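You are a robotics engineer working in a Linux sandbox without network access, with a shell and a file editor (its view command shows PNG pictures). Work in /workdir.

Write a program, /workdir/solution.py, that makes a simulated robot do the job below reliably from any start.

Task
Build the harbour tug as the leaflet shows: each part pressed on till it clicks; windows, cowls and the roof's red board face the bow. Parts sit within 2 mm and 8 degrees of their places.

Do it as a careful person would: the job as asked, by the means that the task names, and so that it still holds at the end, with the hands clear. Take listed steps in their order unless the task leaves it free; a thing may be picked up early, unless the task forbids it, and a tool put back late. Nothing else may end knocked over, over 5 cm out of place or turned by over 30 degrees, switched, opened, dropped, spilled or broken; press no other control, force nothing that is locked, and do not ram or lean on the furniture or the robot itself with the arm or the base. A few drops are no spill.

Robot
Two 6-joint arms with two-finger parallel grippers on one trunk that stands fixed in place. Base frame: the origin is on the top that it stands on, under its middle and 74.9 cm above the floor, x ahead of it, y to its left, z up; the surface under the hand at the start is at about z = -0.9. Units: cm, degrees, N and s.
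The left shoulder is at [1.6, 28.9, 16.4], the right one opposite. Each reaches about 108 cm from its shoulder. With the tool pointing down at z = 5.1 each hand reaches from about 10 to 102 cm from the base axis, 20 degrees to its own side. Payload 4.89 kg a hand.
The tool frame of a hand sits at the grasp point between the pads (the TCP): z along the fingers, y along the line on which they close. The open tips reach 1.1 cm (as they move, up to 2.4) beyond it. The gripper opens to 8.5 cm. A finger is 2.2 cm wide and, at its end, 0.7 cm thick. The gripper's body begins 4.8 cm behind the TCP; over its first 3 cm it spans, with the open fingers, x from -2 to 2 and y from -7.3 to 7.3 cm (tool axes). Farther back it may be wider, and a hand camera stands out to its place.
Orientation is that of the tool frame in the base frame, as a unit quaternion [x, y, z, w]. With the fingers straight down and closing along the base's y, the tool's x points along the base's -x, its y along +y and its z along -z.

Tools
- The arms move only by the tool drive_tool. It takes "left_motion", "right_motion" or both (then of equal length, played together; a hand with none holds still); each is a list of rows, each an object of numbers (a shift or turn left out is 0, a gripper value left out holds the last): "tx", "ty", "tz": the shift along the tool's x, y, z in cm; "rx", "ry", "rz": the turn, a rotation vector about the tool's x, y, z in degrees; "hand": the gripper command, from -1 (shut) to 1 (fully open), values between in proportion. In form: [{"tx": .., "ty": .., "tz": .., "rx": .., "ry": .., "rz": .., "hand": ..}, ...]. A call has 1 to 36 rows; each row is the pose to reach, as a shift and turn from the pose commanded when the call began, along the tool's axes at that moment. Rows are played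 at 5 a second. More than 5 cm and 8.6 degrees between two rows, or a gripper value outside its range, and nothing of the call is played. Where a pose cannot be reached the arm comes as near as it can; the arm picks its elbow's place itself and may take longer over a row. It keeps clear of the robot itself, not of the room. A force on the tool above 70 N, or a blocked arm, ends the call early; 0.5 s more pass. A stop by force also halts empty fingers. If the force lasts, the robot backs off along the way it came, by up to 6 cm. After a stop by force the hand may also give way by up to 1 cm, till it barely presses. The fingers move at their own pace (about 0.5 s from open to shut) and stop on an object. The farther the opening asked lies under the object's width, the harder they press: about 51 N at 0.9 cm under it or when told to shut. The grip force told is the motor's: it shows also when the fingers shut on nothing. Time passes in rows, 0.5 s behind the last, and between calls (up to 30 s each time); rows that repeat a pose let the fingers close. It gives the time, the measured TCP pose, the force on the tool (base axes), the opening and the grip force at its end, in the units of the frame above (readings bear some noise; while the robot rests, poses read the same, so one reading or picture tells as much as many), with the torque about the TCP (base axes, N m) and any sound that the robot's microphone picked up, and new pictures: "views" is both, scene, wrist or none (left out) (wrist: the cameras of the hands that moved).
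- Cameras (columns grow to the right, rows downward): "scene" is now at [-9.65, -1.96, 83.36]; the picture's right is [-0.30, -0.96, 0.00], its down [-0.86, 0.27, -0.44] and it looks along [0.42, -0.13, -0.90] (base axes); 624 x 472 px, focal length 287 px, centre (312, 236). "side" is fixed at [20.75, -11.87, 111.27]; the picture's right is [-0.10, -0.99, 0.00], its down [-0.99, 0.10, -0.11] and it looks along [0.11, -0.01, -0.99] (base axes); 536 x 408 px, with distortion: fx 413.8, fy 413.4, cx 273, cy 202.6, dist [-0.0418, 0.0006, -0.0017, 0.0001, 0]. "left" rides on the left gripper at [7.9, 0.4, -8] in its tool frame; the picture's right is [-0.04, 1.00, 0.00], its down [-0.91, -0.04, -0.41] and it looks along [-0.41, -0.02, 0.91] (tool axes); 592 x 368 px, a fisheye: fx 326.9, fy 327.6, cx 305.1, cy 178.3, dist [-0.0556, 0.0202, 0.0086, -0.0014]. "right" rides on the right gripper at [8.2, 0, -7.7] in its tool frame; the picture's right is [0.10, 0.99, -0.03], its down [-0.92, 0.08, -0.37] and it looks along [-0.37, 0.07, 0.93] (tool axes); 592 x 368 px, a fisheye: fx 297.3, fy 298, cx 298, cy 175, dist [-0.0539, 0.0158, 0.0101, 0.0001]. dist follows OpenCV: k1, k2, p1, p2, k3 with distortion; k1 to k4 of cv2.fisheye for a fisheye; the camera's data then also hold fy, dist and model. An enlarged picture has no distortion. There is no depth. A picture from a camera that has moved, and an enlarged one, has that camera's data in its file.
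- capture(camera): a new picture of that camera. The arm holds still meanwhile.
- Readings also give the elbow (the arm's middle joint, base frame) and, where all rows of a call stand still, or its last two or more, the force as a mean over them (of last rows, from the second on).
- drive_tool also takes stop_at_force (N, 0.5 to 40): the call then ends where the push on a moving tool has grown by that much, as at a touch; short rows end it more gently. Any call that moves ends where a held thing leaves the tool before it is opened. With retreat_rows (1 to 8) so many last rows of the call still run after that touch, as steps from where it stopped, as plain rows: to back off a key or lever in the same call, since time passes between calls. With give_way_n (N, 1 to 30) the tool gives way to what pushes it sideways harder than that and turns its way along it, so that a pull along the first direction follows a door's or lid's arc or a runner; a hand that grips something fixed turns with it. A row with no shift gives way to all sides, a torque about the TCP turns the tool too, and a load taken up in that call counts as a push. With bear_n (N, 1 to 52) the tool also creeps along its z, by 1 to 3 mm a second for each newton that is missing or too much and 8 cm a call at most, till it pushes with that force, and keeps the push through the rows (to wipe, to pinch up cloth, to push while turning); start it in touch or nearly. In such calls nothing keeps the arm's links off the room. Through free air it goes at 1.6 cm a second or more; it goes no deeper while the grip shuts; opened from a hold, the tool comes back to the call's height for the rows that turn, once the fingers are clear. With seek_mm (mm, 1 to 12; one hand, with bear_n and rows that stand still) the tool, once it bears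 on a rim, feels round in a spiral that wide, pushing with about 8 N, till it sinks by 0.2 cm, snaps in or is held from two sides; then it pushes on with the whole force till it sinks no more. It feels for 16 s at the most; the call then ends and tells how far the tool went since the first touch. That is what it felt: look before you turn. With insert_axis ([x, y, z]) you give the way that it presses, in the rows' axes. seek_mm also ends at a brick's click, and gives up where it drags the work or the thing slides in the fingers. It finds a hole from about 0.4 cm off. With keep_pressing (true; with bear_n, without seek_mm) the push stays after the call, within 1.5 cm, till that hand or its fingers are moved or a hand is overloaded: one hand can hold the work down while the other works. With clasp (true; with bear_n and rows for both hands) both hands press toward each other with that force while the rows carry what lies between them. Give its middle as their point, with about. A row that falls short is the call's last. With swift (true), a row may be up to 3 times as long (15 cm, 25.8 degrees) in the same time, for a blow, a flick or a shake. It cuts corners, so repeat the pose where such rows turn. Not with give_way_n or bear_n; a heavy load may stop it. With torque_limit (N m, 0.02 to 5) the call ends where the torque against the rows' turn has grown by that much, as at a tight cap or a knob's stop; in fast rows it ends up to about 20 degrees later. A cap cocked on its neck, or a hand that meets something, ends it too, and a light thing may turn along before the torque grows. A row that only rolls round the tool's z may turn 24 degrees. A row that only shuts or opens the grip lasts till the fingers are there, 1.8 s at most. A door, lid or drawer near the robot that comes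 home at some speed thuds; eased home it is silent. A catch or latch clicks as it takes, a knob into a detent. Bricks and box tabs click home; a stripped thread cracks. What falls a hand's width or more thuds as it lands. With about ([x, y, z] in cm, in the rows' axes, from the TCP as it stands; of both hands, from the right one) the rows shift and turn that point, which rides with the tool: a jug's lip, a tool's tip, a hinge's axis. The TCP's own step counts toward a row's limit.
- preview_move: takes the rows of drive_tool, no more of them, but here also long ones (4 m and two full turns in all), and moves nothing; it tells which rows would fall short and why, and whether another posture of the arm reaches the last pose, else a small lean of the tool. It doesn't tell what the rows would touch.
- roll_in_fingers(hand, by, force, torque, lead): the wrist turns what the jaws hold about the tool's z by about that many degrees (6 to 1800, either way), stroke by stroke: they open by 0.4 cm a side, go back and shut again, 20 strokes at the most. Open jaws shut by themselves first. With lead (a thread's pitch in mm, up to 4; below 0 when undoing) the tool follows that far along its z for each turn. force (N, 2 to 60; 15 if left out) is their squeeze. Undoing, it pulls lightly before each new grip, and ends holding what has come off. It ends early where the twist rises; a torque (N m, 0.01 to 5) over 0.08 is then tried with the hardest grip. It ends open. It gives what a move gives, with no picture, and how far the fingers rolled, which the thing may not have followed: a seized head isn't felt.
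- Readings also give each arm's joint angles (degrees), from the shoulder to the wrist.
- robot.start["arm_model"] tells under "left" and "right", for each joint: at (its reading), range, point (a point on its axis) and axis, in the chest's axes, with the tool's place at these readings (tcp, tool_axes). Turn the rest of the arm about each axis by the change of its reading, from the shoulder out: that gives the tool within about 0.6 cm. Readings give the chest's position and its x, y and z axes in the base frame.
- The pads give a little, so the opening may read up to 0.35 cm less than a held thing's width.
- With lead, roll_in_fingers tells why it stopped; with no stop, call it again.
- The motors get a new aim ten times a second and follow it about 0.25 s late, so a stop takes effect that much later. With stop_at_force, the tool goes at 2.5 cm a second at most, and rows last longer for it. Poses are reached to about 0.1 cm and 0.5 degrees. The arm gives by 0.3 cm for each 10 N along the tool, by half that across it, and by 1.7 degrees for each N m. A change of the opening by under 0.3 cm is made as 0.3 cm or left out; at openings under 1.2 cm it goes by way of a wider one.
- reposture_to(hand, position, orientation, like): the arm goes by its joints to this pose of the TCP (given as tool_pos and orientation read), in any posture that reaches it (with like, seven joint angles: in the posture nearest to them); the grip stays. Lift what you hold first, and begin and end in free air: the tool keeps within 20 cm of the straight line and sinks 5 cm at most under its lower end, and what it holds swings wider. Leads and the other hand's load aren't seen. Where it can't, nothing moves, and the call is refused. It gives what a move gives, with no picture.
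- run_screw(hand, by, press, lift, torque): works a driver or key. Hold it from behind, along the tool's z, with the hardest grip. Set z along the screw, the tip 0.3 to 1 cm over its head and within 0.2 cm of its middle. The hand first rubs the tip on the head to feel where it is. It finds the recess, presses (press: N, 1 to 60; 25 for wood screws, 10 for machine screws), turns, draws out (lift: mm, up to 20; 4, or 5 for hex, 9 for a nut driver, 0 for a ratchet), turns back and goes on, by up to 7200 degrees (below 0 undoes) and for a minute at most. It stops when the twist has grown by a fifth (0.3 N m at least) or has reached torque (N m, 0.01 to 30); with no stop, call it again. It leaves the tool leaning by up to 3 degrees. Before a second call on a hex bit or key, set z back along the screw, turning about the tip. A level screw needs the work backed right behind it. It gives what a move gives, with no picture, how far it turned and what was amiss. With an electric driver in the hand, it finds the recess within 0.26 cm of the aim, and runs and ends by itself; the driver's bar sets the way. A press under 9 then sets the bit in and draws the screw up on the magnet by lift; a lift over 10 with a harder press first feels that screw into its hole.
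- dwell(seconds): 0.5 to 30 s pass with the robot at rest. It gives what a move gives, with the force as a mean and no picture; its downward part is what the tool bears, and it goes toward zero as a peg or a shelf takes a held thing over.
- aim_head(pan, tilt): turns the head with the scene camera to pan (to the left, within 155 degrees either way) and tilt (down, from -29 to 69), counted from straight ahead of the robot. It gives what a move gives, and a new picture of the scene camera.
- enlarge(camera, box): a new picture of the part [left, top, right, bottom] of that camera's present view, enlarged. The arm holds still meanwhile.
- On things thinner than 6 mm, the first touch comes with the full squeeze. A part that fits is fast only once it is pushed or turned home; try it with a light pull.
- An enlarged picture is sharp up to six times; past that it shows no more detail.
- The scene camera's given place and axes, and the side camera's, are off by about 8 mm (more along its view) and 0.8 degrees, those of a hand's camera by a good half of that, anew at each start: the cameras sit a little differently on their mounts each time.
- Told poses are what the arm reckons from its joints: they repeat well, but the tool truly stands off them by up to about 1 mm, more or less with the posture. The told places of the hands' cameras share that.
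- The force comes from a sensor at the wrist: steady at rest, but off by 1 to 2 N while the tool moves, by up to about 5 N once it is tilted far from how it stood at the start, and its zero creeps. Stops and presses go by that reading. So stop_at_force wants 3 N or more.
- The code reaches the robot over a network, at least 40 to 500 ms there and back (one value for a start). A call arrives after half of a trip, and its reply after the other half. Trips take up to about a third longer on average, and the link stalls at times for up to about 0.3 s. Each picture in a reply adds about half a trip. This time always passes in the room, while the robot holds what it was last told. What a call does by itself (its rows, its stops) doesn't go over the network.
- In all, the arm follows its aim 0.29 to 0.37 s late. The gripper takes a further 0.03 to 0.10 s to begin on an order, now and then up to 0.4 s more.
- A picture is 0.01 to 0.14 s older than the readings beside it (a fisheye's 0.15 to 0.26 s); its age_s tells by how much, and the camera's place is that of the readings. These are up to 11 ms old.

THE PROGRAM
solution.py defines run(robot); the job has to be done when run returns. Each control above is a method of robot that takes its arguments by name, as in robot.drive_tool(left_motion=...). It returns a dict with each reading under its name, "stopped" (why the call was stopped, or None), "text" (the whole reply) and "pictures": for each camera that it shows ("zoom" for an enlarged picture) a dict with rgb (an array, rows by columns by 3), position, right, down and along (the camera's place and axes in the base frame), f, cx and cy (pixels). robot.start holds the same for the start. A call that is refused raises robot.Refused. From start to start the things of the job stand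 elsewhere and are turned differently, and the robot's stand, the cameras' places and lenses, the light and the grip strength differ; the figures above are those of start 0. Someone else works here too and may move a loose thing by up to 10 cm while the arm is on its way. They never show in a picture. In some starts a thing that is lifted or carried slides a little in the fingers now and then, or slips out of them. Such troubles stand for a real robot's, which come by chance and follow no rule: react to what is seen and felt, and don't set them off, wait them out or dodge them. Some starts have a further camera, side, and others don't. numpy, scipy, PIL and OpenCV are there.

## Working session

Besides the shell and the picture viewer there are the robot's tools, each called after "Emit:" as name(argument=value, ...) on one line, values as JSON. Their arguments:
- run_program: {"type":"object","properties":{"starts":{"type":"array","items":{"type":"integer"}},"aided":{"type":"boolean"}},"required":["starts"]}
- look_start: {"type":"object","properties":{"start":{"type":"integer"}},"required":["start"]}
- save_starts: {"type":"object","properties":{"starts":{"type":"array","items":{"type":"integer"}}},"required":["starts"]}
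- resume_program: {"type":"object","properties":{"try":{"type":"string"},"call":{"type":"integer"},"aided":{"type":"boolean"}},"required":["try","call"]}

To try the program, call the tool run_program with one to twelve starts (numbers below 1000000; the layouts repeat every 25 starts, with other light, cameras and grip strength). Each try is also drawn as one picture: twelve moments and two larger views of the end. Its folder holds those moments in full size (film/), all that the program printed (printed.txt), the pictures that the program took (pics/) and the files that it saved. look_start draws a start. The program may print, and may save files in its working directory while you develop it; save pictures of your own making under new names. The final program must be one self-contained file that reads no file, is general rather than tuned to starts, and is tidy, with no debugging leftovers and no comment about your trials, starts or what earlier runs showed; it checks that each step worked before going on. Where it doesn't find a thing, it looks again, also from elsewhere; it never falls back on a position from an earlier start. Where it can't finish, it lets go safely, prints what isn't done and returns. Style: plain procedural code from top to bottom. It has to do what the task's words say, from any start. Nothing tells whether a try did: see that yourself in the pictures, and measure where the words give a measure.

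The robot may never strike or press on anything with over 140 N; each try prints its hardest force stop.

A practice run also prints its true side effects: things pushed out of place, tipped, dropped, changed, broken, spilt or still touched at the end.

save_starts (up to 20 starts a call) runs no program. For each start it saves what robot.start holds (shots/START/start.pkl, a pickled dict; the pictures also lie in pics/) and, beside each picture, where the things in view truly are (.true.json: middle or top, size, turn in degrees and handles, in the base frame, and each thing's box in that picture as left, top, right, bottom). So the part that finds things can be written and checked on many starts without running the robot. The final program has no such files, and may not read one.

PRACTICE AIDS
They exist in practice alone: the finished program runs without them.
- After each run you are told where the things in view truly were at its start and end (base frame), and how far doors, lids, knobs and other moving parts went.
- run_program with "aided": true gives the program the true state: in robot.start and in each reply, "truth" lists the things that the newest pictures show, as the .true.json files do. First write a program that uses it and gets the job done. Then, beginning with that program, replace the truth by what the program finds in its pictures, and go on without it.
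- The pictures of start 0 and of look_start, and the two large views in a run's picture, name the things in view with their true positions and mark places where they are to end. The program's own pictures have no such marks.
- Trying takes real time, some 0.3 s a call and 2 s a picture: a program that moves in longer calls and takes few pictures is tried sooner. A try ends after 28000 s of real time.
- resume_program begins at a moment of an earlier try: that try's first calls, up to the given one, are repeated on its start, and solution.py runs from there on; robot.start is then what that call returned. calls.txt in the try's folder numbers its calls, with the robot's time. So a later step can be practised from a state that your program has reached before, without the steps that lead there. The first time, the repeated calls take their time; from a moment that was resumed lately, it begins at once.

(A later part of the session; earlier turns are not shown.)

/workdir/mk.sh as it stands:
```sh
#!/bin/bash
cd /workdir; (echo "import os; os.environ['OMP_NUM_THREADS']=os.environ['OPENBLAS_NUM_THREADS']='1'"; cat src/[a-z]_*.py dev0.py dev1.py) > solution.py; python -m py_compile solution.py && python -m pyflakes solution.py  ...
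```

View /workdir/pics/a.png

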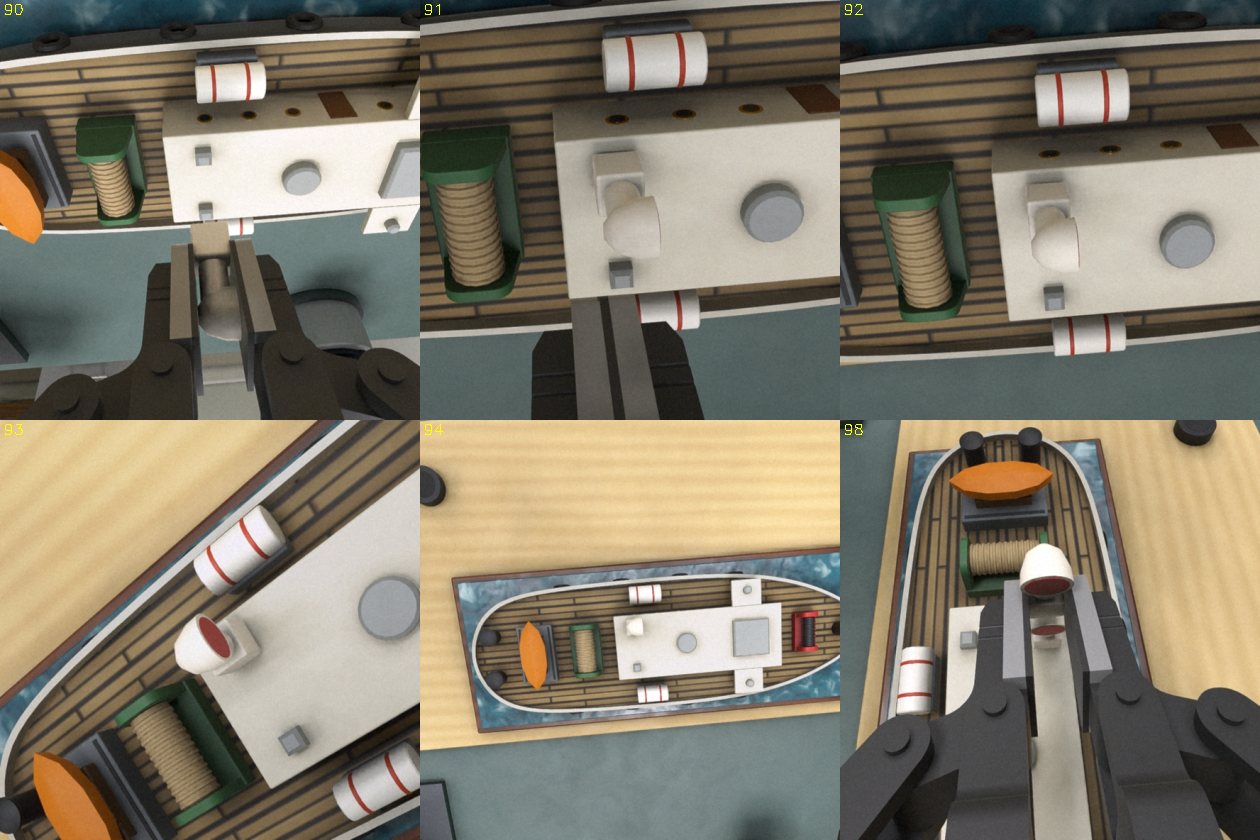

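```bash
cd /workdir && awk '/=====SEAT 12/,/=====SEAT 14/' runs/020_start38/out.txt | grep -E 'SEAT|press|PRESS|fit (sight|press)|TOUCH|let_go' | cut -c1-170 | sed 's/stopped in row.*FORCE/F/'; awk '/=====SEAT 13/,/=====SEAT 14/' runs/020_start41/out.txt | grep -E 'SEAT|press|PRESS|fit (sight|press)|TOUCH' | cut -c1-170| sed 's/stopped in row.*FORCE/F/'
```

```text
=====SEAT 12 red light call 454 cpu 193
   fit sight_boat boat sup 0.77 d [0.06 0.04 0.07] r [-0.  0. -0.]
TOUCH 0.57 [0.02 0.01] [ 33.67 -12.95]
TOUCH 0.11 [-0.04  0.04] [ 33.8  -12.97]
 #476 1290.4 let_go<fill l 1 [33.76, -12.93, 10.43] F [-3.5, 1.7, -0.3] w 1.92
 #477 1292.2 slide<let_go<fill l 4 [34.72, -13.12, 11.67] F [-3.5, 1.8, -0.4] w 1.92
 #478 1296.2 travel<travel<hover_to_press l 14 [31.83, -12.76, 14.9] F [0.7, 0.9, 0.9] w 1.92
 #479 1297.6 travel<hover_to_press<press_home l 1 [31.84, -12.75, 14.9] F [0.3, 0.6, 0.5] w 0.0
PRESSGOAL [ 31.8  -12.76  11.88]
photo 104 press_home<fill left [ 31.8  -12.75   8.46] [ 40.33 -14.59  23.73] [  52.   19.   97.  116.   90. -134.] cpu 195
   fit sight_boat boat sup 0.75 d [ 0.07  0.04 -0.  ] r [-0.  0.  0.]
   fit press_home part sup 0.81 d [0.17 0.02 0.16] r [ 0.2  0.7 -0.2]
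 #481 1302.5 approach<press_home<fill l 18 [31.87, -12.76, 12.01] F [0.4, 2.0, 1.5] w 0.0 F
 #482 1304.1 bear_down<press_home<fill l 3 [31.88, -12.78, 11.99] F [0.3, 2.0, 5.0] w 0.0
 #483 1305.8 bear_down<press_home<fill l 3 [31.91, -12.83, 11.91] F [0.2, 1.7, 15.4] w 0.0
 #484 1307.5 bear_down<press_home<fill l 3 [31.85, -12.82, 11.84] F [-4.4, 7.4, 26.3] w 0.0 heard: snap
 #485 1309.1 bear_down<press_home<fill l 3 [31.84, -12.81, 11.88] F [-0.5, 2.8, 4.5] w 0.0
 #486 1311.4 slide<press_home<fill l 6 [31.81, -12.73, 16.25] F [-0.4, 2.2, -0.2] w 0.0
=====SEAT 13 green light call 486 cpu 196
 #501 1353.5 let_go<lay_down<relay r 1 [41.83, -33.6, 3.32] F [0.1, -0.5, -0.2] w 2.88
 #502 1355.5 slide<let_go<lay_down r 5 [41.86, -33.62, 5.11] F [-0.2, -0.4, -0.4] w 2.88
   fit sight_boat boat sup 0.76 d [ 0.1  -0.05  0.03] r [-0.  -0.   0.1]
TOUCH 0.14 [-0.01  0.03] [ 23.86 -10.13]
 #519 1399.5 let_go<fill r 1 [23.86, -10.1, 10.24] F [1.1, -1.0, -0.8] w 2.0
 #520 1401.3 slide<let_go<fill r 4 [23.62, -8.97, 11.41] F [1.4, -1.4, -1.2] w 2.0
 #521 1405.5 travel<hover_to_press<press_home r 15 [24.02, -11.97, 14.87] F [-0.1, -0.6, -0.2] w 0.0
PRESSGOAL [ 24.01 -11.95  11.89]
photo 112 press_home<fill right [ 24.01 -11.94   8.48] [24.43 -4.16 23.16] [ 36. -17. 134. 117.  90. 132.] cpu 201
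   fit sight_boat boat sup 0.75 d [ 0.08 -0.02  0.03] r [-0.  0.  0.]
   fit press_home part sup 0.84 d [0.08 0.04 0.12] r [-0.5 -0.  -0.2]
 #523 1410.1 approach<press_home<fill r 18 [24.06, -11.94, 12.06] F [0.1, -0.8, 0.8] w 0.0 F
 #524 1411.8 bear_down<press_home<fill r 3 [24.08, -11.93, 12.04] F [-1.0, -1.4, 5.4] w 0.0
 #525 1413.4 bear_down<press_home<fill r 3 [24.12, -11.84, 11.99] F [-0.5, -1.6, 13.6] w 0.0
 #526 1415.1 bear_down<press_home<fill r 3 [24.18, -11.79, 11.94] F [-0.9, -1.3, 26.0] w 0.0
 #527 1416.7 bear_down<press_home<fill r 3 [24.19, -11.79, 11.94] F [-2.9, -3.0, 37.6] w 0.0
 #528 1418.4 bear_down<press_home<fill r 3 [24.22, -11.8, 11.93] F [-5.1, -5.2, 48.8] w 0.0
 #529 1420.0 bear_down<press_home<fill r 3 [24.09, -11.87, 12.04] F [-0.9, -1.6, 7.5] w 0.0
 #530 1422.3 slide<press_home<fill r 6 [23.98, -11.95, 16.09] F [0.0, -0.4, -0.6] w 0.0
   fit sight_boat boat sup 0.80 d [ 0.08 -0.03  0.03] r [-0.  0.  0.]
TOUCH 0.19 [0.05 0.02] [ 24.06 -12.22]
 #549 1474.6 let_go<fill r 1 [24.09, -12.3, 9.99] F [-0.2, -0.5, -0.5] w 1.88
 #550 1476.8 slide<let_go<fill r 6 [24.12, -12.19, 12.83] F [-0.6, -0.8, -0.7] w 1.88
 #551 1478.5 travel<hover_to_press<press_home r 3 [23.98, -11.93, 14.86] F [0.0, -0.5, -0.7] w 0.0
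PRESSGOAL [ 24.01 -11.95  11.89]
photo 117 press_home<fill right [ 24.01 -11.94   8.48] [24.39 -4.09 23.1 ] [ 37. -17. 134. 117.  90. 132.] cpu 204
   fit sight_boat boat sup 0.80 d [ 0.09 -0.03  0.04] r [-0.  0.  0.]
   fit press_home part sup 0.83 d [0.12 0.01 0.1 ] r [-0.5 -0.1 -0.3]
 #553 1483.1 approach<press_home<fill r 18 [24.04, -11.85, 12.08] F [-0.6, -0.5, 0.9] w 0.0 F
 #554 1484.8 bear_down<press_home<fill r 3 [24.07, -11.83, 12.07] F [-0.6, -1.3, 5.0] w 0.0
 #555 1486.4 bear_down<press_home<fill r 3 [24.15, -11.87, 12.0] F [-0.2, -0.5, 15.3] w 0.0
 #556 1488.1 bear_down<press_home<fill r 3 [24.17, -11.81, 11.95] F [-0.9, -1.9, 26.4] w 0.0
 #557 1489.7 bear_down<press_home<fill r 3 [24.16, -11.82, 11.94] F [-2.5, -2.2, 37.5] w 0.0
 #558 1491.4 bear_down<press_home<fill r 3 [24.19, -11.8, 11.94] F [-5.1, -4.8, 51.6] w 0.0
 #559 1493.0 bear_down<press_home<fill r 3 [24.06, -11.88, 12.05] F [-0.9, -1.0, 6.8] w 0.0
 #560 1495.3 slide<press_home<fill r 6 [23.96, -11.96, 16.13] F [0.4, -0.6, -0.9] w 0.0
   fit sight_boat boat sup 0.77 d [0.08 0.01 0.05] r [-0.  0. -0.]
TOUCH 0.63 [ 0.03 -0.04] [ 24.09 -11.95]
TOUCH 0.24 [0.05 0.  ] [ 24.14 -12.07]
 #580 1542.6 let_go<fill r 1 [24.16, -12.07, 10.95] F [-0.5, -0.7, -0.4] w 2.0
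 #581 1544.7 slide<let_go<fill r 5 [24.18, -12.08, 13.03] F [-0.5, -0.8, -1.1] w 2.0
 #582 1546.4 travel<hover_to_press<press_home r 3 [23.99, -11.98, 14.84] F [0.2, -0.6, -0.7] w 0.0
PRESSGOAL [ 24.01 -11.95  11.89]
photo 122 press_home<fill right [ 24.01 -11.94   8.48] [ 27.59 -18.92  23.07] [ 36. -17. 134. 117.  90. -78.] cpu 207
   fit sight_boat boat sup 0.86 d [0.08 0.04 0.02] r [0. 0. 0.]
   fit press_home part sup 0.81 d [0.12 0.   0.13] r [0.3 0.1 0.2]
 #584 1551.2 approach<press_home<fill r 18 [24.04, -11.92, 12.08] F [-0.1, -0.2, 0.7] w 0.0 F
 #585 1552.8 bear_down<press_home<fill r 3 [24.06, -11.9, 12.07] F [-0.9, -0.7, 3.2] w 0.0
 #586 1554.5 bear_down<press_home<fill r 3 [24.15, -11.9, 12.01] F [-0.8, -0.7, 14.7] w 0.0
 #587 1556.1 bear_down<press_home<fill r 3 [24.22, -11.82, 11.95] F [-1.3, -2.4, 26.4] w 0.0
 #588 1557.8 bear_down<press_home<fill r 3 [24.22, -11.84, 11.94] F [-3.4, -2.5, 37.6] w 0.0
 #589 1559.5 bear_down<press_home<fill r 3 [24.25, -11.82, 11.94] F [-5.4, -4.7, 51.6] w 0.0
 #590 1561.1 bear_down<press_home<fill r 3 [24.07, -11.87, 12.05] F [-0.9, -1.2, 7.4] w 0.0
 #591 1563.4 slide<press_home<fill r 6 [23.99, -11.98, 16.1] F [-0.1, -0.4, -0.2] w 0.0
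   fit sight_boat boat sup 0.72 d [ 0.1  -0.    0.01] r [-0. -0.  0.]
TOUCH 0.22 [-0.02 -0.04] [ 24.12 -11.96]
 #608 1602.5 let_go<fill r 1 [24.1, -11.98, 10.87] F [-0.5, -0.2, -0.1] w 2.0
 #609 1604.5 slide<let_go<fill r 5 [24.1, -11.98, 12.87] F [-0.4, -0.5, -0.8] w 2.0
 #610 1606.2 travel<hover_to_press<press_home r 3 [23.99, -11.95, 14.91] F [0.3, -1.1, -0.6] w 0.0
PRESSGOAL [ 24.01 -11.95  11.89]
photo 127 press_home<fill right [ 24.01 -11.94   8.48] [17.46 -7.72 23.2 ] [ 36. -17. 134. 117.  90.  72.] cpu 209
   fit sight_boat boat sup 0.67 d [0.14 0.   0.02] r [-0. -0.  0.]
   fit press_home part sup 0.89 d [0.09 0.05 0.16] r [-0.3 -0.3  0.1]
 #612 1610.9 approach<press_home<fill r 18 [24.02, -11.9, 12.07] F [-0.4, -0.1, 0.5] w 0.0 F
 #613 1612.5 bear_down<press_home<fill r 3 [24.05, -11.9, 12.04] F [-0.8, -0.8, 5.6] w 0.0
 #614 1614.2 bear_down<press_home<fill r 3 [24.14, -11.88, 11.98] F [-1.2, -1.6, 14.8] w 0.0
 #615 1615.8 bear_down<press_home<fill r 3 [24.02, -11.94, 11.89] F [-4.9, -3.9, 25.6] w 0.0 heard: snap
 #616 1617.5 bear_down<press_home<fill r 3 [24.02, -11.97, 11.94] F [0.1, 0.5, 4.4] w 0.0
 #617 1619.7 slide<press_home<fill r 6 [23.98, -11.98, 16.22] F [-0.4, -0.4, -1.1] w 0.0
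=====SEAT 14 wheelhouse call 617 cpu 210
=====SEAT 13 green light call 514 cpu 160
   fit sight_boat boat sup 0.76 d [-0.07  0.05 -0.01] r [ 0. -0. -0.]
TOUCH 0.19 [ 0.05 -0.02] [27.34 -7.75]
 #533 1308.4 travel<hover_to_press<press_home l 14 [28.3, -9.29, 14.43] F [0.4, -0.1, 0.0] w 0.0
PRESSGOAL [28.34 -9.27 11.43]
photo 122 press_home<fill left [28.34 -9.26  8.05] [26.99 -0.93 22.41] [ 53.  14. 105. 119.  90. -34.] cpu 162
   fit sight_boat boat sup 0.79 d [-0.1   0.08  0.03] r [-0.  0. -0.]
   fit press_home part sup 0.84 d [-0.08  0.09  0.05] r [-0.5 -0.2 -0.6]
 #535 1312.9 approach<press_home<fill l 18 [28.33, -9.31, 11.58] F [0.1, 0.3, 0.7] w 0.0 F
 #536 1314.5 bear_down<press_home<fill l 3 [28.34, -9.33, 11.56] F [-0.1, 1.0, 4.4] w 0.0
 #537 1316.0 bear_down<press_home<fill l 3 [28.42, -9.37, 11.48] F [-1.0, 1.4, 14.6] w 0.0
 #538 1317.4 bear_down<press_home<fill l 3 [28.42, -9.45, 11.46] F [-2.3, 3.5, 27.5] w 0.0
 #539 1319.0 bear_down<press_home<fill l 3 [28.42, -9.43, 11.45] F [-3.8, 3.9, 36.8] w 0.0
 #540 1320.5 bear_down<press_home<fill l 3 [28.42, -9.46, 11.44] F [-6.2, 8.5, 49.7] w 0.0
 #541 1322.0 bear_down<press_home<fill l 3 [28.37, -9.35, 11.53] F [-0.8, 0.6, 8.5] w 0.0
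 #542 1324.1 slide<press_home<fill l 6 [28.3, -9.21, 15.57] F [0.5, 0.5, -0.8] w 0.0
   fit sight_boat boat sup 0.82 d [ 0.02 -0.03  0.01] r [-0.  0. -0.]
TOUCH 0.2 [0.04 0.03] [28.34 -9.24]
 #561 1368.8 travel<hover_to_press<press_home r 5 [28.33, -9.3, 14.45] F [-0.1, -0.2, -0.4] w 0.0
PRESSGOAL [28.34 -9.27 11.43]
photo 127 press_home<fill right [28.34 -9.26  8.05] [28.05 -1.85 22.37] [ 36.  -9. 129. 120.  90. 122.] cpu 165
   fit sight_boat boat sup 0.75 d [ 0.02 -0.03 -0.01] r [0. 0. 0.]
   fit press_home part sup 0.87 d [0.03 0.05 0.11] r [-0.7  0.3 -0. ]
 #563 1373.1 approach<press_home<fill r 18 [28.37, -9.26, 11.59] F [-0.1, -0.4, 0.3] w 0.0 F
 #564 1374.6 bear_down<press_home<fill r 3 [28.39, -9.25, 11.57] F [-0.4, -0.8, 4.7] w 0.0
 #565 1376.1 bear_down<press_home<fill r 3 [28.37, -9.25, 11.53] F [-0.7, -1.1, 15.2] w 0.0
 #566 1377.6 bear_down<press_home<fill r 3 [28.38, -9.25, 11.41] F [-2.9, -2.4, 24.3] w 0.0 heard: snap
 #567 1379.1 bear_down<press_home<fill r 3 [28.37, -9.26, 11.45] F [-0.6, -1.1, 3.5] w 0.0
 #568 1381.2 slide<press_home<fill r 6 [28.34, -9.31, 15.77] F [0.1, -0.3, -0.2] w 0.0
=====SEAT 14 wheelhouse call 568 cpu 165
```

```bash
cd /workdir && cat > /tmp/d.py <<'E'
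import re,glob,numpy as np
def nums(s): return np.array([float(x) for x in re.findall(r'-?\d+\.?\d*',s)])
R=[]
for f in glob.glob('runs/020_*/out.txt'):
    p0=None
    for l in open(f):
        if l.startswith('=====SEAT'): kind=l.split(' call')[0][10:]
        m=re.match(r' #(\d+) \S+ (\S+) (.) \d+ (\[.*?\]) F (\[.*?\]) w (\S+)(.*)',l)
        if not m: continue
        p,F=nums(m.group(4)),nums(m.group(5))
        if m.group(2).startswith('approach<press'): p0,F0=p,F
        elif m.group(2).startswith('bear_down<press') and F[2]>20:
            b=np.array([6,42 if m.group(3)=='l' else -42]); r=p[:2]-b; d=np.linalg.norm(r); r/=d; t=np.array([-r[1],r[0]])*(1 if m.group(3)=='l' else -1)
            R.append((d,p[2],F[2]-F0[2],(p-p0)[:2]@r,(p-p0)[:2]@t,(F-F0)[:2]@r,(F-F0)[:2]@t))
R=np.array(R); np.set_printoptions(precision=4,suppress=True)
for lo,hi in((25,36),(36,42),(42,48),(48,54),(54,70)):
    k=(R[:,0]>lo)&(R[:,0]<=hi); S=R[k]
    a=np.linalg.lstsq(S[:,[2,5]],S[:,3],rcond=None)[0]; b=np.linalg.lstsq(S[:,[2,6]],S[:,4],rcond=None)[0]
    print(lo,hi,k.sum(),a,b,(S[:,3]-S[:,[2,5]]@a).std(),'u/F',((S[:,3]-.015*S[:,5])/S[:,2]).mean(),((S[:,4]-.015*S[:,6])/S[:,2]).mean())
E
python /tmp/d.py
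```

```text
25 36 21 [0.0059 0.0209] [0.0026 0.0185] 0.04725312956594991 u/F 0.005011297279596412 0.0022884202621264943
36 42 17 [0.0047 0.0135] [0.0009 0.0045] 0.036916918743402714 u/F 0.004958574639757308 0.001593297546823331
42 48 19 [0.003  0.0089] [0.     0.0006] 0.032677519452927316 u/F 0.004398378971589371 0.0008863144020061249
48 54 15 [0.0062 0.0211] [0.0019 0.0217] 0.04692239912669612 u/F 0.005236789178808747 0.001358943690511237
54 70 14 [0.0052 0.0149] [0.0011 0.0111] 0.04156515328279413 u/F 0.004971287456837134 0.0010318314364018344
```

```bash
cd /workdir && for s in "5 windlass" "6 hatch" "11 cowl" "12 red" "19 beacon"; do awk "/=====SEAT $s/{p=1;print;next} /=====SEAT/{p=0} p" runs/020_start41/out.txt | grep -B4 -A7 'held thing left' | cut -c1-200 | sed 's/the commanded pose.*//'; echo; done
```

```text
 #225 566.5 pick_up<relay<fill r 2 [40.14, -47.52, 2.86] F [0.1, -0.3, 0.4] w 3.25
 #226 569.2 slide<pick_up<relay r 9 [40.07, -47.43, 7.33] F [0.0, 0.0, 0.2] w 3.25
 #227 574.1 travel<lay_down<relay r 20 [40.16, -40.09, 7.97] F [0.0, -0.3, 0.1] w 3.25
 #228 577.2 travel<lay_down<relay r 11 [39.62, -36.52, 8.27] F [0.5, -0.3, 0.0] w 3.25
 #229 578.6 approach<lay_down<relay r 19 [39.63, -36.54, 6.56] F [0.1, 0.2, 0.2] w 0.0 stopped in row 5 (right hand): the held thing left the tool; 
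 #230 579.9 slide<lay_down<relay r 2 [39.62, -36.5, 6.66] F [0.4, 0.1, 0.5] w 0.0
 #231 581.2 let_go<lay_down<relay r 1 [39.62, -36.5, 6.65] F [0.4, 0.2, 0.3] w 3.81
 #232 582.9 slide<let_go<lay_down r 4 [39.59, -36.5, 8.4] F [0.0, -0.1, 0.1] w 3.81
 #233 585.0 travel<look<inspect r 6 [38.9, -34.02, 15.55] F [-0.1, 0.7, 0.2] w 8.53
photo 56 look<inspect<locate right [ 39.77 -36.37   4.12] [ 33.01 -40.23  22.28] [-12. -28. 144. 130.  88. -70.] cpu 105
 #235 588.5 travel<look<inspect r 10 [44.45, -30.54, 13.09] F [-0.3, -1.4, -0.4] w 8.53
photo 57 look<inspect<locate right [ 39.77 -36.37   4.12] [ 48.32 -35.72  21.84] [  5.   9. 111.  94. 103. -85.] cpu 105

   fit pick_up part sup 0.94 d [ 0.01 -0.02 -0.02] r [-0.2 -0.1  0. ]
 #272 668.9 approach<pick_up<fill r 17 [48.81, -14.66, 3.04] F [0.0, 0.1, 0.3] w 6.08
 #273 670.4 pick_up<fill r 2 [48.81, -14.66, 3.06] F [-0.4, 0.0, 0.4] w 4.84
 #274 673.1 slide<pick_up<fill r 9 [48.78, -14.68, 7.55] F [0.1, 0.2, -0.5] w 4.84
 #275 676.9 travel<aim_at<fill r 18 [30.97, 9.04, 14.38] F [-0.3, 0.3, 0.4] w 0.0 stopped in row 16 (right hand): the held thing left the tool; 
!! TROUBLE aim_at the arm was stopped on its way
 #276 678.4 recover<fill r 3 [30.96, 9.04, 14.37] F [0.1, 0.4, 0.3] w 0.0
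 #277 683.3 travel<use<look r 20 [44.99, -49.96, 31.97] F [0.1, 0.3, -0.1] w 0.0
 #278 687.2 travel<look<scan l 15 [36.08, 7.16, 28.07] F [-0.5, 1.0, 0.0] w 8.49
photo 67 look<scan<recover left [30.96  9.04  0.  ] [30.48  9.75 37.96] [32.  2. 95. 82. 89.  1.] cpu 112
SCAN [30.96  9.04  0.  ] [('lifeb', 31, 23, 92), ('cowl', 20, 5, 59), ('hatch', 31, 3, 73)]
 #280 692.4 travel<look<inspect l 8 [37.93, -3.16, 12.97] F [-0.2, 1.9, 0.9] w 8.49

   fit pick_up part sup 0.76 d [-0.    0.01  0.02] r [0.4 0.1 0.1]
 #438 1083.9 approach<pick_up<fill l 17 [49.32, 47.39, 2.48] F [-0.3, 1.3, -1.6] w 2.36
 #439 1085.3 pick_up<fill l 2 [49.33, 47.32, 2.53] F [0.4, 0.5, -1.0] w 1.21
 #440 1088.0 slide<pick_up<fill l 9 [49.29, 47.31, 6.96] F [0.0, 0.7, -1.8] w 1.21
 #441 1092.6 travel<aim_at<fill l 25 [34.15, 2.36, 16.77] F [1.1, 0.8, 0.7] w 0.0 stopped in row 19 (left hand): the held thing left the tool; 
!! TROUBLE aim_at the arm was stopped on its way
 #442 1094.1 recover<fill l 3 [34.13, 2.34, 16.81] F [1.1, 0.8, 0.6] w 0.0
 #443 1096.7 travel<look<scan l 8 [37.7, -2.08, 28.09] F [0.1, 0.6, -0.2] w 8.53
photo 100 look<scan<recover left [34.13  2.34  0.  ] [34.15  2.86 38.04] [ 42.  14.  81.  80.  94. -18.] cpu 144
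SCAN [34.13  2.34  0.  ] [('cowl', 49, 8, 23)]
 #445 1101.2 travel<look<inspect l 9 [51.95, 8.42, 11.72] F [-0.2, 0.4, 0.3] w 8.53
photo 101 look<inspect<locate left [48.91  8.15  0.79] [48.31 17.06 18.62] [ 16.  17. 106. 118.  76. -46.] cpu 146

photo 111 pick_up<fill right [ 36.69 -25.76   0.99] [ 26.8  -26.97  13.34] [  4. -15. 152. 152.  89.  -3.] cpu 156
   fit pick_up part sup 0.87 d [-0.05 -0.01  0.03] r [-0.1  0.8  0.2]
 #485 1199.9 approach<pick_up<fill r 16 [35.96, -25.9, 3.23] F [0.3, 0.2, 0.3] w 2.39
 #486 1201.3 pick_up<fill r 2 [35.92, -25.91, 3.24] F [0.6, 0.0, 0.8] w 1.33
 #487 1202.9 slide<pick_up<fill r 9 [35.89, -25.89, 5.52] F [0.0, 0.0, -0.5] w 0.0 stopped in row 5 (right hand): the held thing left the tool; 
!! TROUBLE pick_up the red light could not be lifted
 #488 1204.3 recover<fill r 3 [35.89, -25.89, 5.52] F [0.1, 0.3, -0.7] w 0.0
 #489 1207.2 travel<look<scan r 9 [41.37, -25.9, 28.04] F [0.5, -1.2, -0.3] w 8.53
photo 112 look<scan<recover right [ 35.89 -25.89   0.  ] [ 36.08 -25.57  37.55] [  4.  -8. 105.  82.  90.   4.] cpu 156
SCAN [ 35.89 -25.89   0.  ] [('beaco', 20, -31, 47), ('wheel', 30, -42, 74), ('red l', 36, -25, 67)]
 #491 1211.2 travel<look<inspect r 8 [44.55, -28.49, 7.32] F [0.7, -1.9, 0.1] w 8.53
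photo 113 look<inspect<locate right [ 36.35 -25.23   0.98] [ 44.63 -25.71  17.87] [ -3.  19. 109.  90.  85.  27.] cpu 157

photo 159 pick_up<fill right [ 27.39 -31.05   0.96] [ 29.13 -21.21  13.29] [ 11. -21. 149. 123. 104. 110.] cpu 189
   fit pick_up part sup 0.91 d [ 0.01 -0.04  0.03] r [ 0.4 -0.   0.2]
 #734 1771.9 approach<pick_up<fill r 17 [27.57, -30.39, 3.07] F [-0.9, -1.0, -0.5] w 2.48
 #735 1773.4 pick_up<fill r 2 [27.57, -30.39, 3.07] F [-0.6, -1.0, -0.2] w 1.33
 #736 1775.1 slide<pick_up<fill r 9 [27.52, -30.39, 5.7] F [-0.6, -1.0, -1.2] w 0.0 stopped in row 5 (right hand): the held thing left the tool; 
!! TROUBLE pick_up the beacon could not be lifted
 #737 1776.6 recover<fill r 3 [27.52, -30.39, 5.7] F [-0.6, -1.0, -1.3] w 0.0
 #738 1779.6 travel<look<scan r 10 [30.25, -35.17, 27.99] F [-0.1, -0.9, -0.7] w 8.53
photo 160 look<scan<recover right [ 27.52 -30.39   0.  ] [ 27.92 -30.45  37.52] [-26. -36. 122.  74.  82.  34.] cpu 190
SCAN [ 27.52 -30.39   0.  ] [('beaco', 27, -31, 55)]
 #740 1782.8 travel<look<inspect r 8 [29.81, -38.99, 8.25] F [0.6, -1.5, 0.0] w 8.53
photo 161 look<inspect<locate right [ 27.09 -31.34   0.93] [ 33.73 -35.88  17.98] [-38. -12. 140.  94.  82.  53.] cpu 190
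```

```bash
cd /workdir && cat src/j_colour.py src/k_find.py; ./mk.sh; diff solution.py runs/020_start41/solution.py | grep -c '^[<>]'
```

```text
# ---------------------------------------------------------------- colours, and the bench

# Colours as tints, taken against the grey of the pegs: red against green, blue against green, and brightness.
# The last two figures are how much hue and brightness scatter.
TINTS = {
    'table': (-.115, -.07, -.4, .035, .22), 'wood': (.13, -.22, -.1, .03, .22), 'plate': (-.02, .04, -.7, .025, .35),
    'deck': (.12, -.31, -.33, .03, .33), 'water': (-.14, .055, -.24, .04, .28), 'peg': (0, -.01, -.1, .025, .26),
    'black': (.01, 0, -1.15, .035, .36), 'slate': (-.035, .03, -.45, .025, .3),
    'white': (.03, -.05, .19, .03, .25), 'red': (.51, -.06, -.55, .045, .33), 'green': (-.17, -.17, -.8, .055, .32),
    'lime': (-.41, -.3, -.6, .045, .28), 'rope': (.1, -.27, -.25, .03, .33), 'brown': (.26, -.22, -.75, .04, .32),
    'orange': (.35, -.35, -.24, .045, .3), 'teak': (.28, -.2, -.6, .055, .3), 'glass': (.1, -.06, -1.2, .12, .36),
    'yellow': (.16, -.47, -.2, .03, .3), 'brass': (.16, -.45, -.6, .04, .37), 'amber': (.33, -.44, -.5, .045, .33)}
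COLOURS = list(TINTS)
HIDDEN = len(COLOURS)
MAP_STEP = .2
MAP_POINTS = np.stack(np.meshgrid(np.arange(-30, 42, MAP_STEP), np.arange(-60, 72, MAP_STEP), [0.]), -1)[:, :, 0]


def tint(rgb, hand):
    rgb = np.float32(rgb / world.grey[hand] + .08)
    hue = np.log(rgb[..., ::2] / rgb[..., 1:2])
    return np.concatenate([hue / np.sqrt(1 + 2 * np.square(hue).sum(-1, keepdims=True)), np.log(rgb.mean(-1, keepdims=True))], -1)


def likeness(tints, colour):
    """How well tints match a colour, from 0 to 1. Strong colours scatter more, most of all in hue."""
    (a, b), strength = unit(colour[:2]), norm(colour[:2])
    axes = np.array([(a, b, 0), (-b, a, 0), Z]).T / (colour[3] + .06 * strength, colour[3] + .3 * strength ** 2, colour[4])
    distance = np.square((tints - np.float32(colour[:3])) @ np.float32(axes)).sum(-1)
    return 1 / (1 + np.square(distance / 8))


def typical_tint(tints, colour):
    """A surface's colour as these samples show it; known so, it scatters less."""
    alike = tints[likeness(tints, colour) > .3]
    if len(alike) < 200:
        return colour
    r, b, g = np.median(alike, axis=0)
    return r, b, g - .08, .016, colour[4]


def peg_grey(views):
    tops = carry(world.hull, world.peg_model.skin[world.peg_model.normal[:, 2] > .99])
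    samples = []
    for view in views:
        at = pixels(view, tops)
        samples.append(sample(view.rgb, at[None])[0][((at > 0) & (at < len(view.rgb))).all(1)])
    return np.median(np.vstack(samples), axis=0)


def paint(image, view, points, value):
    """Fills the outline of a convex solid in a picture."""
    local = carry(inv(view.pose), points)
    if (local[:, 2] > 3).any():
        at = to_pixels(view, local[local[:, 2] > 3])
        cv2.fillConvexPoly(image, cv2.convexHull(at.clip(-3e4, 3e4).round().astype(np.int32)), value)


def robot_mask(view):
    mask = np.zeros(view.rgb.shape[:2], np.uint8)
    for corners in carry(np.concatenate([view.tool @ finger_boxes(view.opening, view.opening), TRUNK]), CORNERS):
        paint(mask, view, corners, 1)
    for hand, q in view.joints.items():
        for middle, radius in zip(ball_middles(hand, link_frames(hand, q)), BALLS[:, 4]):
            if spot(inv(view.pose), middle)[2] > radius + 4:
                paint(mask, view, middle + radius * DIRECTIONS, 1)
    return mask


def survey_map(views, height):
    """The tints in the views, laid on a level plane: a stack of maps with the bench's x along the columns."""
    maps = []
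    for view in views:
        at = pixels(view, carry(world.bench, MAP_POINTS + height * Z))
        seen = ((at > 0) & (at < len(view.rgb) - 1)).all(-1) & (sample(robot_mask(view), at) == 0)
        tints = tint(sample(cv2.GaussianBlur(view.rgb, (0, 0), 1.5), at), view.hand)
        maps.append(np.where(seen[..., None], tints, np.nan).astype(np.float32))
    return np.array(maps)


def best_rectangle(evidence, low, high):
    """The frame and the corners of the slightly turned rectangle that holds the most evidence; low to high is surely inside."""
    best = (-np.inf,)
    core = ((np.array([low, high]) - MAP_POINTS[0, 0, :2]) / MAP_STEP).astype(int)
    for yaw in np.arange(-8, 8, .2):
        turned_map = sample(np.nan_to_num(evidence), (carry(turn(Z, yaw), MAP_POINTS) - MAP_POINTS[0, 0]) / MAP_STEP)
        sums = turned_map[core[0, 1]:core[1, 1]].sum(0).cumsum(), turned_map[:, core[0, 0]:core[1, 0]].sum(1).cumsum()
        ends = 1 + np.array([(s[:a].argmin(), b + s[b:].argmax()) for s, a, b in zip(sums, *core)]).T
        total = turned_map[ends[0, 1]:ends[1, 1], ends[0, 0]:ends[1, 0]].sum()
        if total > best[0]:
            best = total, world.bench @ turn(Z, yaw), *(MAP_POINTS[0, 0, :2] + (ends - .5) * MAP_STEP)
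    return best[1:]


def map_bench(views):
    """Finds the board, the leaflet and any other large thing on the table."""
    top = -DECK_HEIGHT * world.scale
    table, shown = top - BOARD_HEIGHT, {}
    for name, height in (('wood', top), ('table', table)):
        maps = survey_map(views, height)
        world.tints[name] = typical_tint(maps[:, ::4, ::4].reshape(-1, 3), TINTS[name])
        shown[name] = likeness(maps, (*world.tints[name][:3], .025, .3))
    frame, low, high = best_rectangle(np.fmin.reduce(shown['wood']) - .5, (-4, -34), (16, 34))
    world.board = frame @ box((*low, table), (*high, top))
    points = carry(world.bench, MAP_POINTS + table * Z)
    bare = np.where(point_gaps(points, world.board[None])[..., 0] < .6, 1, np.fmax.reduce(shown['table']))
    frame, low, high = best_rectangle((.5 - bare) * (np.abs(MAP_POINTS[..., 0] - 24.5) < 5), (26.5, -10), (29, 10))
    leaflet = frame @ leaflet_boxes(np.array([low[0], high[1], table]), np.array([*low, table]))
    bare[point_gaps(points, frame @ box([(*low, -9)], [(60, high[1], 0)]))[..., 0] < 3] = 1
    disc = cv2.getStructuringElement(cv2.MORPH_ELLIPSE, (int(7 / MAP_STEP),) * 2)
    large = cv2.morphologyEx(np.uint8(bare < .5), cv2.MORPH_OPEN, disc)
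    clutter = []
    for row in range(0, len(large), 10):
        columns = np.flatnonzero(np.diff(np.r_[0, large[row:row + 10].mean(0) > .3, 0])).reshape(-1, 2)
        clutter += [box(MAP_POINTS[row, a] + table * Z, MAP_POINTS[row, b - 1] + (0, 10 * MAP_STEP, table + 4)) for a, b in columns]
    world.room.update(board=world.board[None], leaflet=leaflet, clutter=world.bench @ np.reshape(clutter, (-1, 4, 4)))


def read_colours(view):
    """Adds to a view, for each colour, how much each pixel speaks for a loose part of that colour."""
    scene = [('plate', corners) for corners in carry(PLATES, CORNERS)] + [('wood', carry(world.board, CORNERS))]
    scene += [(colour, carry(world.hull, points)) for colour, points in world.hull_model.solids]
    expected = np.zeros(view.rgb.shape[:2], np.uint8)
    for corners in carry(np.concatenate([world.room['leaflet'], world.room['clutter'] @ box((-1, -1, -1), (1, 1, -.5))]), CORNERS):
        paint(expected, view, corners, HIDDEN)
    for colour, points in scene:
        paint(expected, view, points, COLOURS.index(colour))
    expected[robot_mask(view) > 0] = HIDDEN
    expected = expected[::2, ::2]
    view.tints = tint(cv2.GaussianBlur(view.rgb, (0, 0), 1)[::2, ::2], view.hand)
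    view.density = view.f / view.pose[2, 3] / 2
    spread = np.ones((2 * int(.25 * view.density) + 1,) * 2, np.uint8)
    view.strange = np.float32(expected != HIDDEN)
    for number in np.unique(expected[expected != HIDDEN]):
        colour, there = world.tints[COLOURS[number]], expected == number
        if COLOURS[number] in ('table', 'wood', 'plate'):
            colour = typical_tint(view.tints[there], colour)
        view.strange = np.minimum(view.strange, 1 - likeness(view.tints, colour) * cv2.dilate(np.uint8(there), spread))
    alike = np.array([likeness(view.tints, world.tints[name]) for name in COLOURS])
    view.votes = np.pad(alike * (view.strange + .1 * (expected != HIDDEN)) - (1 - alike) * np.where(expected == HIDDEN, .2, .6), ((0, 0), (1, 1), (1, 1)))


# ---------------------------------------------------------------- finding the parts

ALL_TURNS = pose(Rotation.from_quat(RANDOM.normal(size=(6000, 4))).as_matrix(), np.zeros(3))


def resting_poses(model, is_round):
    """The ways in which a shape can lie on a level floor, with its middle over the origin."""
    hull, centre, poses = ConvexHull(model.corners), model.skin.mean(0), []
    faces = np.unique(hull.equations.round(3), axis=0)
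    for face in faces[np.argsort(-(faces[:, :3] @ centre + faces[:, 3]))]:
        T = swing(face[:3], -Z)
        corners = carry(T, model.corners - centre)
        foot = ConvexHull(corners[corners[:, 2] < corners[:, 2].min() + .025, :2], qhull_options='QJ')
        known = any(abs(angle(T[2, :3], Z) - angle(U[2, :3], Z)) < 16 if is_round else angle(T[2, :3], U[2, :3]) < 16 for U in poses)
        if foot.equations[:, 2].max() < .1 * corners[:, 2].min() and not known:
            poses.append(shift(-spot(T, model.middle) * (1, 1, 0) - carry(T, model.corners)[:, 2].min() * Z) @ T)
    return np.array(poses)


def build_kit():
    """Models of the parts at the kit's scale, each with what shows of it from every direction."""
    world.kit = {}
    for kind, (solids, marks, symmetry) in KIT.items():
        model = world.kit[kind] = build_model(solids + marks, world.scale)
        model.colour = np.array([COLOURS.index(solids[0][0] if colour == 'hole' else colour) for colour, _ in model.solids])[model.skin_solid]
        model.rests = resting_poses(model, symmetry == 0)
        weights = np.maximum(DIRECTIONS @ model.normal[:800].T, 0)
        for weight, direction in zip(weights, DIRECTIONS):
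            k = np.flatnonzero(weight)
            weight[k] *= cast(model, 200 * direction, model.skin[k] + .01 * model.normal[k]).min(1) > 1
        shares = weights.cumsum(1) / weights.sum(1, keepdims=True)
        model.shown = np.array([np.searchsorted(share, (np.arange(300) * .618034 + .001) % 1) for share in shares])
        model.shown_area = weights.mean(1) * model.area


def colour_votes(model, T, view, count):
    """For each pose, the mean vote of the pixels that the model would cover, and the area that it would show."""
    local = inv(view.pose) @ T
    side = (np.einsum('nij,ni->nj', local[:, :3, :3], -spot(local, model.middle)) @ DIRECTIONS.T).argmax(1)
    k = model.shown[side, :count]
    at = (to_pixels(view, carry(local, model.skin[k])) / 2 + 1.5).astype(int).clip(0, view.votes.shape[1] - 1)
    return view.votes[model.colour[k], at[..., 1], at[..., 0]].mean(1), model.shown_area[side]


def colour_merit(model, T, views, count=300):
    """For each pose, the area of the pictures that the model would explain."""
    return np.mean([np.multiply(*colour_votes(model, T, view, count)) for view in views], axis=0)


def floor_height(points):
    """The height of what a thing would lie on at each of the points."""
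    heights = np.full(len(points), world.board[2, 3] - BOARD_HEIGHT / 2)
    built = [seat.pose @ part_boxes(seat.kind) for seat in world.seats if seat.filled]
    boxes = np.concatenate([world.board[None], world.hull @ np.concatenate([world.hull_boxes, *built])])
    boxes = near_boxes(points, 99 * Z, boxes) if len(points) else boxes
    tops = boxes[:, 2, 3] + np.abs(boxes[:, 2, :3]).sum(1)
    for into, top in zip(inv(boxes), tops):
        over = np.abs(carry(into, points * (1, 1, 0) + (top - .05) * Z)).max(1) < 1
        heights[over] = np.maximum(heights[over], top)
    return heights


def on_level(view, at, heights):
    """The points at given heights that show at given pixels."""
    rays = np.c_[(at - view.centre) / view.f, np.ones(len(at))] @ view.pose[:3, :3].T
    return view.pose[:3, 3] + rays * ((heights - view.pose[2, 3]) / rays[:, 2])[..., None]


def first_guesses(kind, views, target, radius):
    """Poses, far enough apart, in which a part of this kind would explain something in the views."""
    model, view = world.kit[kind], views[0]
    size = np.ptp(model.corners, axis=0).min()
    step = max(round(.2 * size * view.density), 1)
    votes = cv2.blur(view.votes[np.unique(model.colour), 1:-1, 1:-1].max(0), (step + 1, step + 1))[::step, ::step]
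    at = 2. * step * np.argwhere(cv2.morphologyEx(votes, cv2.MORPH_CLOSE, np.ones((5, 5))) > .35)[:, ::-1]
    floors = floor_height(on_level(view, at, world.hull[2, 3] - 3))
    for level in world.hull[2, 3] + np.array([1, 3.7, 7.4]):
        under = floor_height(on_level(view, at, level))
        floors = np.where(np.abs(under + 1 - level) < 1.5, under, floors)
    near = apart(on_level(view, at, floors + 1), target) < radius
    at, floors = at[near], floors[near]
    if len(at) == 0:
        return []
    poses, votes = [], []
    for rest, yaw in product(model.rests, range(0, 360, 10 if model.radius > 3.5 else 20)):
        height = spot(rest, model.middle)[2]
        T = shift(on_level(view, at, floors + height) - height * Z) @ (turn(Z, yaw) @ rest)
        vote = np.multiply(*colour_votes(model, T, view, 20))
        best = np.argsort(-vote)[:100]
        poses.append(T[best])
        votes.append(vote[best])
    T = np.concatenate(poses)[np.argsort(-np.concatenate(votes))[:3000]]
    if len(views) > 1:
        rays = unit(spot(T[:800], model.middle) - view.pose[:3, 3])
        T = np.concatenate([shift(depth * rays) @ T[:800] for depth in (-1, -.5, 0, .5, 1)])
    merit, guesses = colour_merit(model, T, views, 60), []
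    while len(guesses) < 6 and merit.max() > .15 * model.shown_area.mean():
        guesses.append(T[merit.argmax()])
        merit[norm(spot(T, model.middle) - spot(guesses[-1], model.middle), axis=1) < size] = 0
    return guesses


def fit_colours(model, T, views, slack):
    for scale in (1, .7, .5, .3):
        steps = RANDOM.normal(size=(120, 6)) * slack * scale
        steps[0] = 0
        merit = colour_merit(model, nudge(steps, spot(T, model.middle)) @ T, views, 160)
        T = nudge(steps[np.argsort(-merit)[:8]].mean(0), spot(T, model.middle)) @ T
    return T


def judge(kind, T, support, views):
    """A sighting of a part: how well colours and edges bear it out, and how much of the pictures it explains."""
    votes, areas = np.array([colour_votes(world.kit[kind], T[None], view, 300) for view in views])[..., 0].T
    return Record(kind=kind, pose=T, middle=spot(T, world.kit[kind].middle), support=support, votes=votes.mean(),
                  belief=max(votes.mean(), 0) * support, merit=(votes * areas).mean() * support ** 3)


def turned_from(kind, T, U):
    """By how much poses of a part differ in their turn, leaving out turns that make no difference."""
    round_axis = angle(T[..., :3, 0], U[:3, 0])
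    round_axis = (0, round_axis, np.minimum(round_axis, 180 - round_axis))[KIT[kind][2]]
    return np.maximum(angle(T[..., :3, 2], U[:3, 2]), round_axis)


def rest_angles(kind, T):
    """By how much a part leans from each of its ways of lying."""
    ups = world.kit[kind].rests[:, 2, :3]
    return angle(ups, T[2, :3]) if KIT[kind][2] else np.abs(angle(ups, Z) - angle(T[2, :3], Z))


def fit_from(kind, poses, views, slack, count):
    """Fits of a part that begin at those of the given poses that suit the colours best."""
    model, sightings = world.kit[kind], []
    merit = colour_merit(model, poses, views, 120)
    least = max(.4 * merit.max(), 0)
    for _ in range(count):
        if merit.max() <= least:
            break
        T = poses[merit.argmax()]
        merit[turned_from(kind, poses, T) < 22] = 0
        merit[angle(poses[:, 2, :3], T[2, :3]) < 30] *= .85
        T, support = fit_edges(model, fit_colours(model, T, views, slack), views, np.maximum(slack, .04), (.35,))
        if support > .45:
            sightings.append(judge(kind, *fit_edges(model, T, views, np.maximum(slack, .04), (.18,)), views))
    return sightings


def fit_part(kind, T, views):
    """The best fit of a part near a rough pose: at rest on a level floor or, failing that, leaning on something."""
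    model, is_close = world.kit[kind], len(views) > 1
    level, free = np.array((.15, .15, .1, .02, .02, .1)), np.array((.2, .2, .3, .12, .12, .12))

    def worth(sighting):
        corners = carry(sighting.pose, model.corners)
        gap = (corners[:, 2] - floor_height(corners)).min()
        return sighting.merit * np.clip(1.2 - abs(gap), .6, 1) * (1 if rest_angles(kind, sighting.pose).min() < 6 else .85)

    best = judge(kind, fit_colours(model, T, views, free if is_close else level), .01, views)
    rests = np.concatenate(turn(Z, np.arange(0, 360, 6))[:, None] @ model.rests)
    floors = np.unique(floor_height(best.middle + CORNERS).round(2))
    rests = np.concatenate([shift((*best.middle[:2], floor)) @ rests for floor in floors])
    best = max([best] + fit_from(kind, rests, views, level, 7 if is_close else 3), key=worth)
    for turns in np.split(ALL_TURNS, 3) * is_close:
        if best.votes > .3 and best.support < .75:
            turns = shift(best.middle - spot(turns, model.middle) + .3 * RANDOM.normal(size=(len(turns), 3))) @ turns
            best = max([best] + fit_from(kind, turns, views, free, 8), key=worth)
        if .3 < best.support:
            ways = best.pose @ turn(Z, np.arange(0, 360, 90 if KIT[kind][2] == 1 else 360))
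            best = max([best] + [judge(kind, *fit_edges(model, way, views, free, (.25, .15)), views) for way in ways], key=worth)
        if best.support < .4:
            break
    return best


def window_match(T, views):
    """For each of four ways round, how well the dark patches on the wheelhouse's walls match its windows."""
    pattern, dark = np.array([(1, 1, 1), (1, 1, -1), (-1, -1, -1), (-1, 1, 1)]), np.zeros((4, 3))
    patches = np.array([[(2.14, y + dy, z + dz) for dy, dz in product(np.linspace(-.25, .25, 5), repeat=2)]
                        for z, y in product((.7, 1.75), (-1.3, 0, 1.3))]) * world.scale
    for view, k in product(views, range(4)):
        wall = T @ turn(Z, 90 * k)
        facing = wall[:3, 0] @ unit(view.pose[:3, 3] - spot(wall, patches[1, 0]))
        if facing > .25:
            below, pane = np.log(sample(view.rgb, pixels(view, carry(wall, patches)))[..., 0].mean(1) + 3).reshape(2, 3)
            dark[k] += (facing - .2) * np.clip((below - pane - .06) / .12, -1, 1)
    return np.array([(np.roll(pattern, k, 0) * dark).sum() for k in range(4)])


def claim(part, views):
    """Takes the pixels that a part covers out of the votes."""
    for view in views:
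        mask = np.zeros(view.rgb.shape[:2], np.uint8)
        for _, points in world.kit[part.kind].solids:
            paint(mask, view, carry(part.pose, points), 1)
        mask = np.pad(cv2.dilate(mask[::2, ::2], np.ones((3, 3))), 1) > 0
        view.votes[:, mask] = np.minimum(view.votes[:, mask] / 3, 0)


def recognise(views, target, radius):
    """The loose parts that the views show near a target. The sighting that explains most goes first."""
    kinds = sorted({seat.kind for seat in world.seats if not seat.filled})
    found = []
    for _ in range(2):
        guesses = [Record(kind=kind, pose=T, support=None) for kind in kinds for T in first_guesses(kind, views, target, radius)]
        while guesses:
            sightings = [judge(guess.kind, guess.pose, guess.support or 1.1, views) for guess in guesses]
            k = np.argmax([sighting.merit for sighting in sightings])
            guess, best = guesses.pop(k), sightings[k]
            if guess.support is None and best.votes > .15:
                guesses.append(fit_part(guess.kind, guess.pose, views))
            elif guess.support and best.votes > .25 and best.support > .45:
                found.append(best)
                claim(best, views)
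    return found


0
```

```bash
cd /workdir && cat runs/020_start41/printed.txt; awk "/=====SEAT 10/{p=1;print;next} /=====SEAT/{p=0} p" runs/020_start41/out.txt | tail -26 | cut -c1-200 | sed 's/the commanded pose.*//'; grep -c . runs/020_start41/calls.txt; tail -3 runs/020_start41/calls.txt | cut -c1-300
```

```text
Trying again: the arm was stopped on its way.
Trying again: the arm was stopped on its way.
Trying again: the red light could not be lifted.
Trying again: the green light has not gone home.
Trying again: the beacon could not be lifted.
Trying again: the beacon did not go on its peg.
The tug is built.
GOAL [33.43 -1.78  9.13]
 #413 1023.6 touch_down<set_on_peg<fill r 11 [33.47, -1.82, 10.08] F [1.0, 0.6, 2.2] w 1.21
 #414 1026.9 touch_down<set_on_peg<fill r 14 [33.4, -1.8, 9.22] F [0.9, 0.9, 2.3] w 1.21 stopped in row 13 (right hand): FORCE
 #415 1028.3 bear_down<touch_down<set_on_peg r 3 [33.4, -1.81, 9.19] F [0.3, 0.2, 7.7] w 1.21
 #416 1029.9 bear_down<touch_down<set_on_peg r 3 [33.4, -1.81, 9.21] F [0.7, 0.8, 5.0] w 1.21
TOUCH 0.06 [-0.03 -0.03] [33.43 -1.78]
 #417 1031.2 let_go<fill r 1 [33.41, -1.81, 9.11] F [1.0, 0.8, 2.1] w 1.77
 #418 1033.1 slide<let_go<fill r 5 [33.53, -3.6, 10.28] F [0.6, 0.6, 2.0] w 1.77
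 #419 1039.4 travel<hover_to_press<press_home r 27 [33.15, 1.61, 15.76] F [0.1, -0.3, 0.1] w 0.0
PRESSGOAL [33.11  1.57 12.75]
photo 95 press_home<fill right [33.17  0.72  8.75] [25.6   1.31 23.67] [ 43.   7. 112. 119.  90.  39.] cpu 142
   fit sight_boat boat sup 0.77 d [0.08 0.01 0.02] r [ 0.  0. -0.]
   fit press_home part sup 0.64 d [0.07 0.02 0.06] r [ 1.   1.6 -0.2]
 #421 1044.6 approach<press_home<fill r 18 [33.04, 1.58, 12.45] F [-0.2, 0.5, 2.1] w 0.0
 #422 1046.7 slide<press_home<fill r 6 [33.13, 1.52, 17.15] F [-0.2, -1.0, -0.4] w 0.0
 #423 1048.4 travel<hover_to_press<press_home r 2 [33.14, 1.63, 15.78] F [-0.4, -0.3, 0.1] w 0.0
PRESSGOAL [33.11  1.57 12.75]
photo 96 press_home<mend<fill right [33.17  0.72  8.75] [25.69  1.33 23.71] [ 43.   7. 111. 118.  90.  39.] cpu 143
   fit sight_boat boat sup 0.74 d [0.1  0.01 0.  ] r [ 0.  0. -0.]
   fit press_home part sup 0.65 d [0.08 0.   0.08] r [0.6 1.7 1.3]
 #425 1053.8 approach<press_home<mend r 18 [33.12, 1.54, 12.47] F [0.2, -0.4, 1.1] w 0.0 stopped in row 18 (right hand): FORCE
 #426 1055.2 bear_down<press_home<mend r 3 [33.13, 1.6, 12.4] F [0.4, 0.7, 3.4] w 0.0
 #427 1056.7 bear_down<press_home<mend r 3 [33.26, 1.57, 12.17] F [0.1, -0.1, 13.9] w 0.0
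 #428 1058.2 bear_down<press_home<mend r 3 [33.15, 1.85, 12.1] F [-4.8, 5.9, 24.9] w 0.0 heard: snap
 #429 1059.7 bear_down<press_home<mend r 3 [33.15, 1.8, 12.12] F [0.0, 7.2, 4.8] w 0.0
 #430 1062.0 slide<press_home<mend r 7 [33.11, 1.35, 17.04] F [0.0, -0.9, -0.3] w 0.0
885
883 2052.6 s drive_tool
884 2054.7 s drive_tool
885 2059.2 s drive_tool
```

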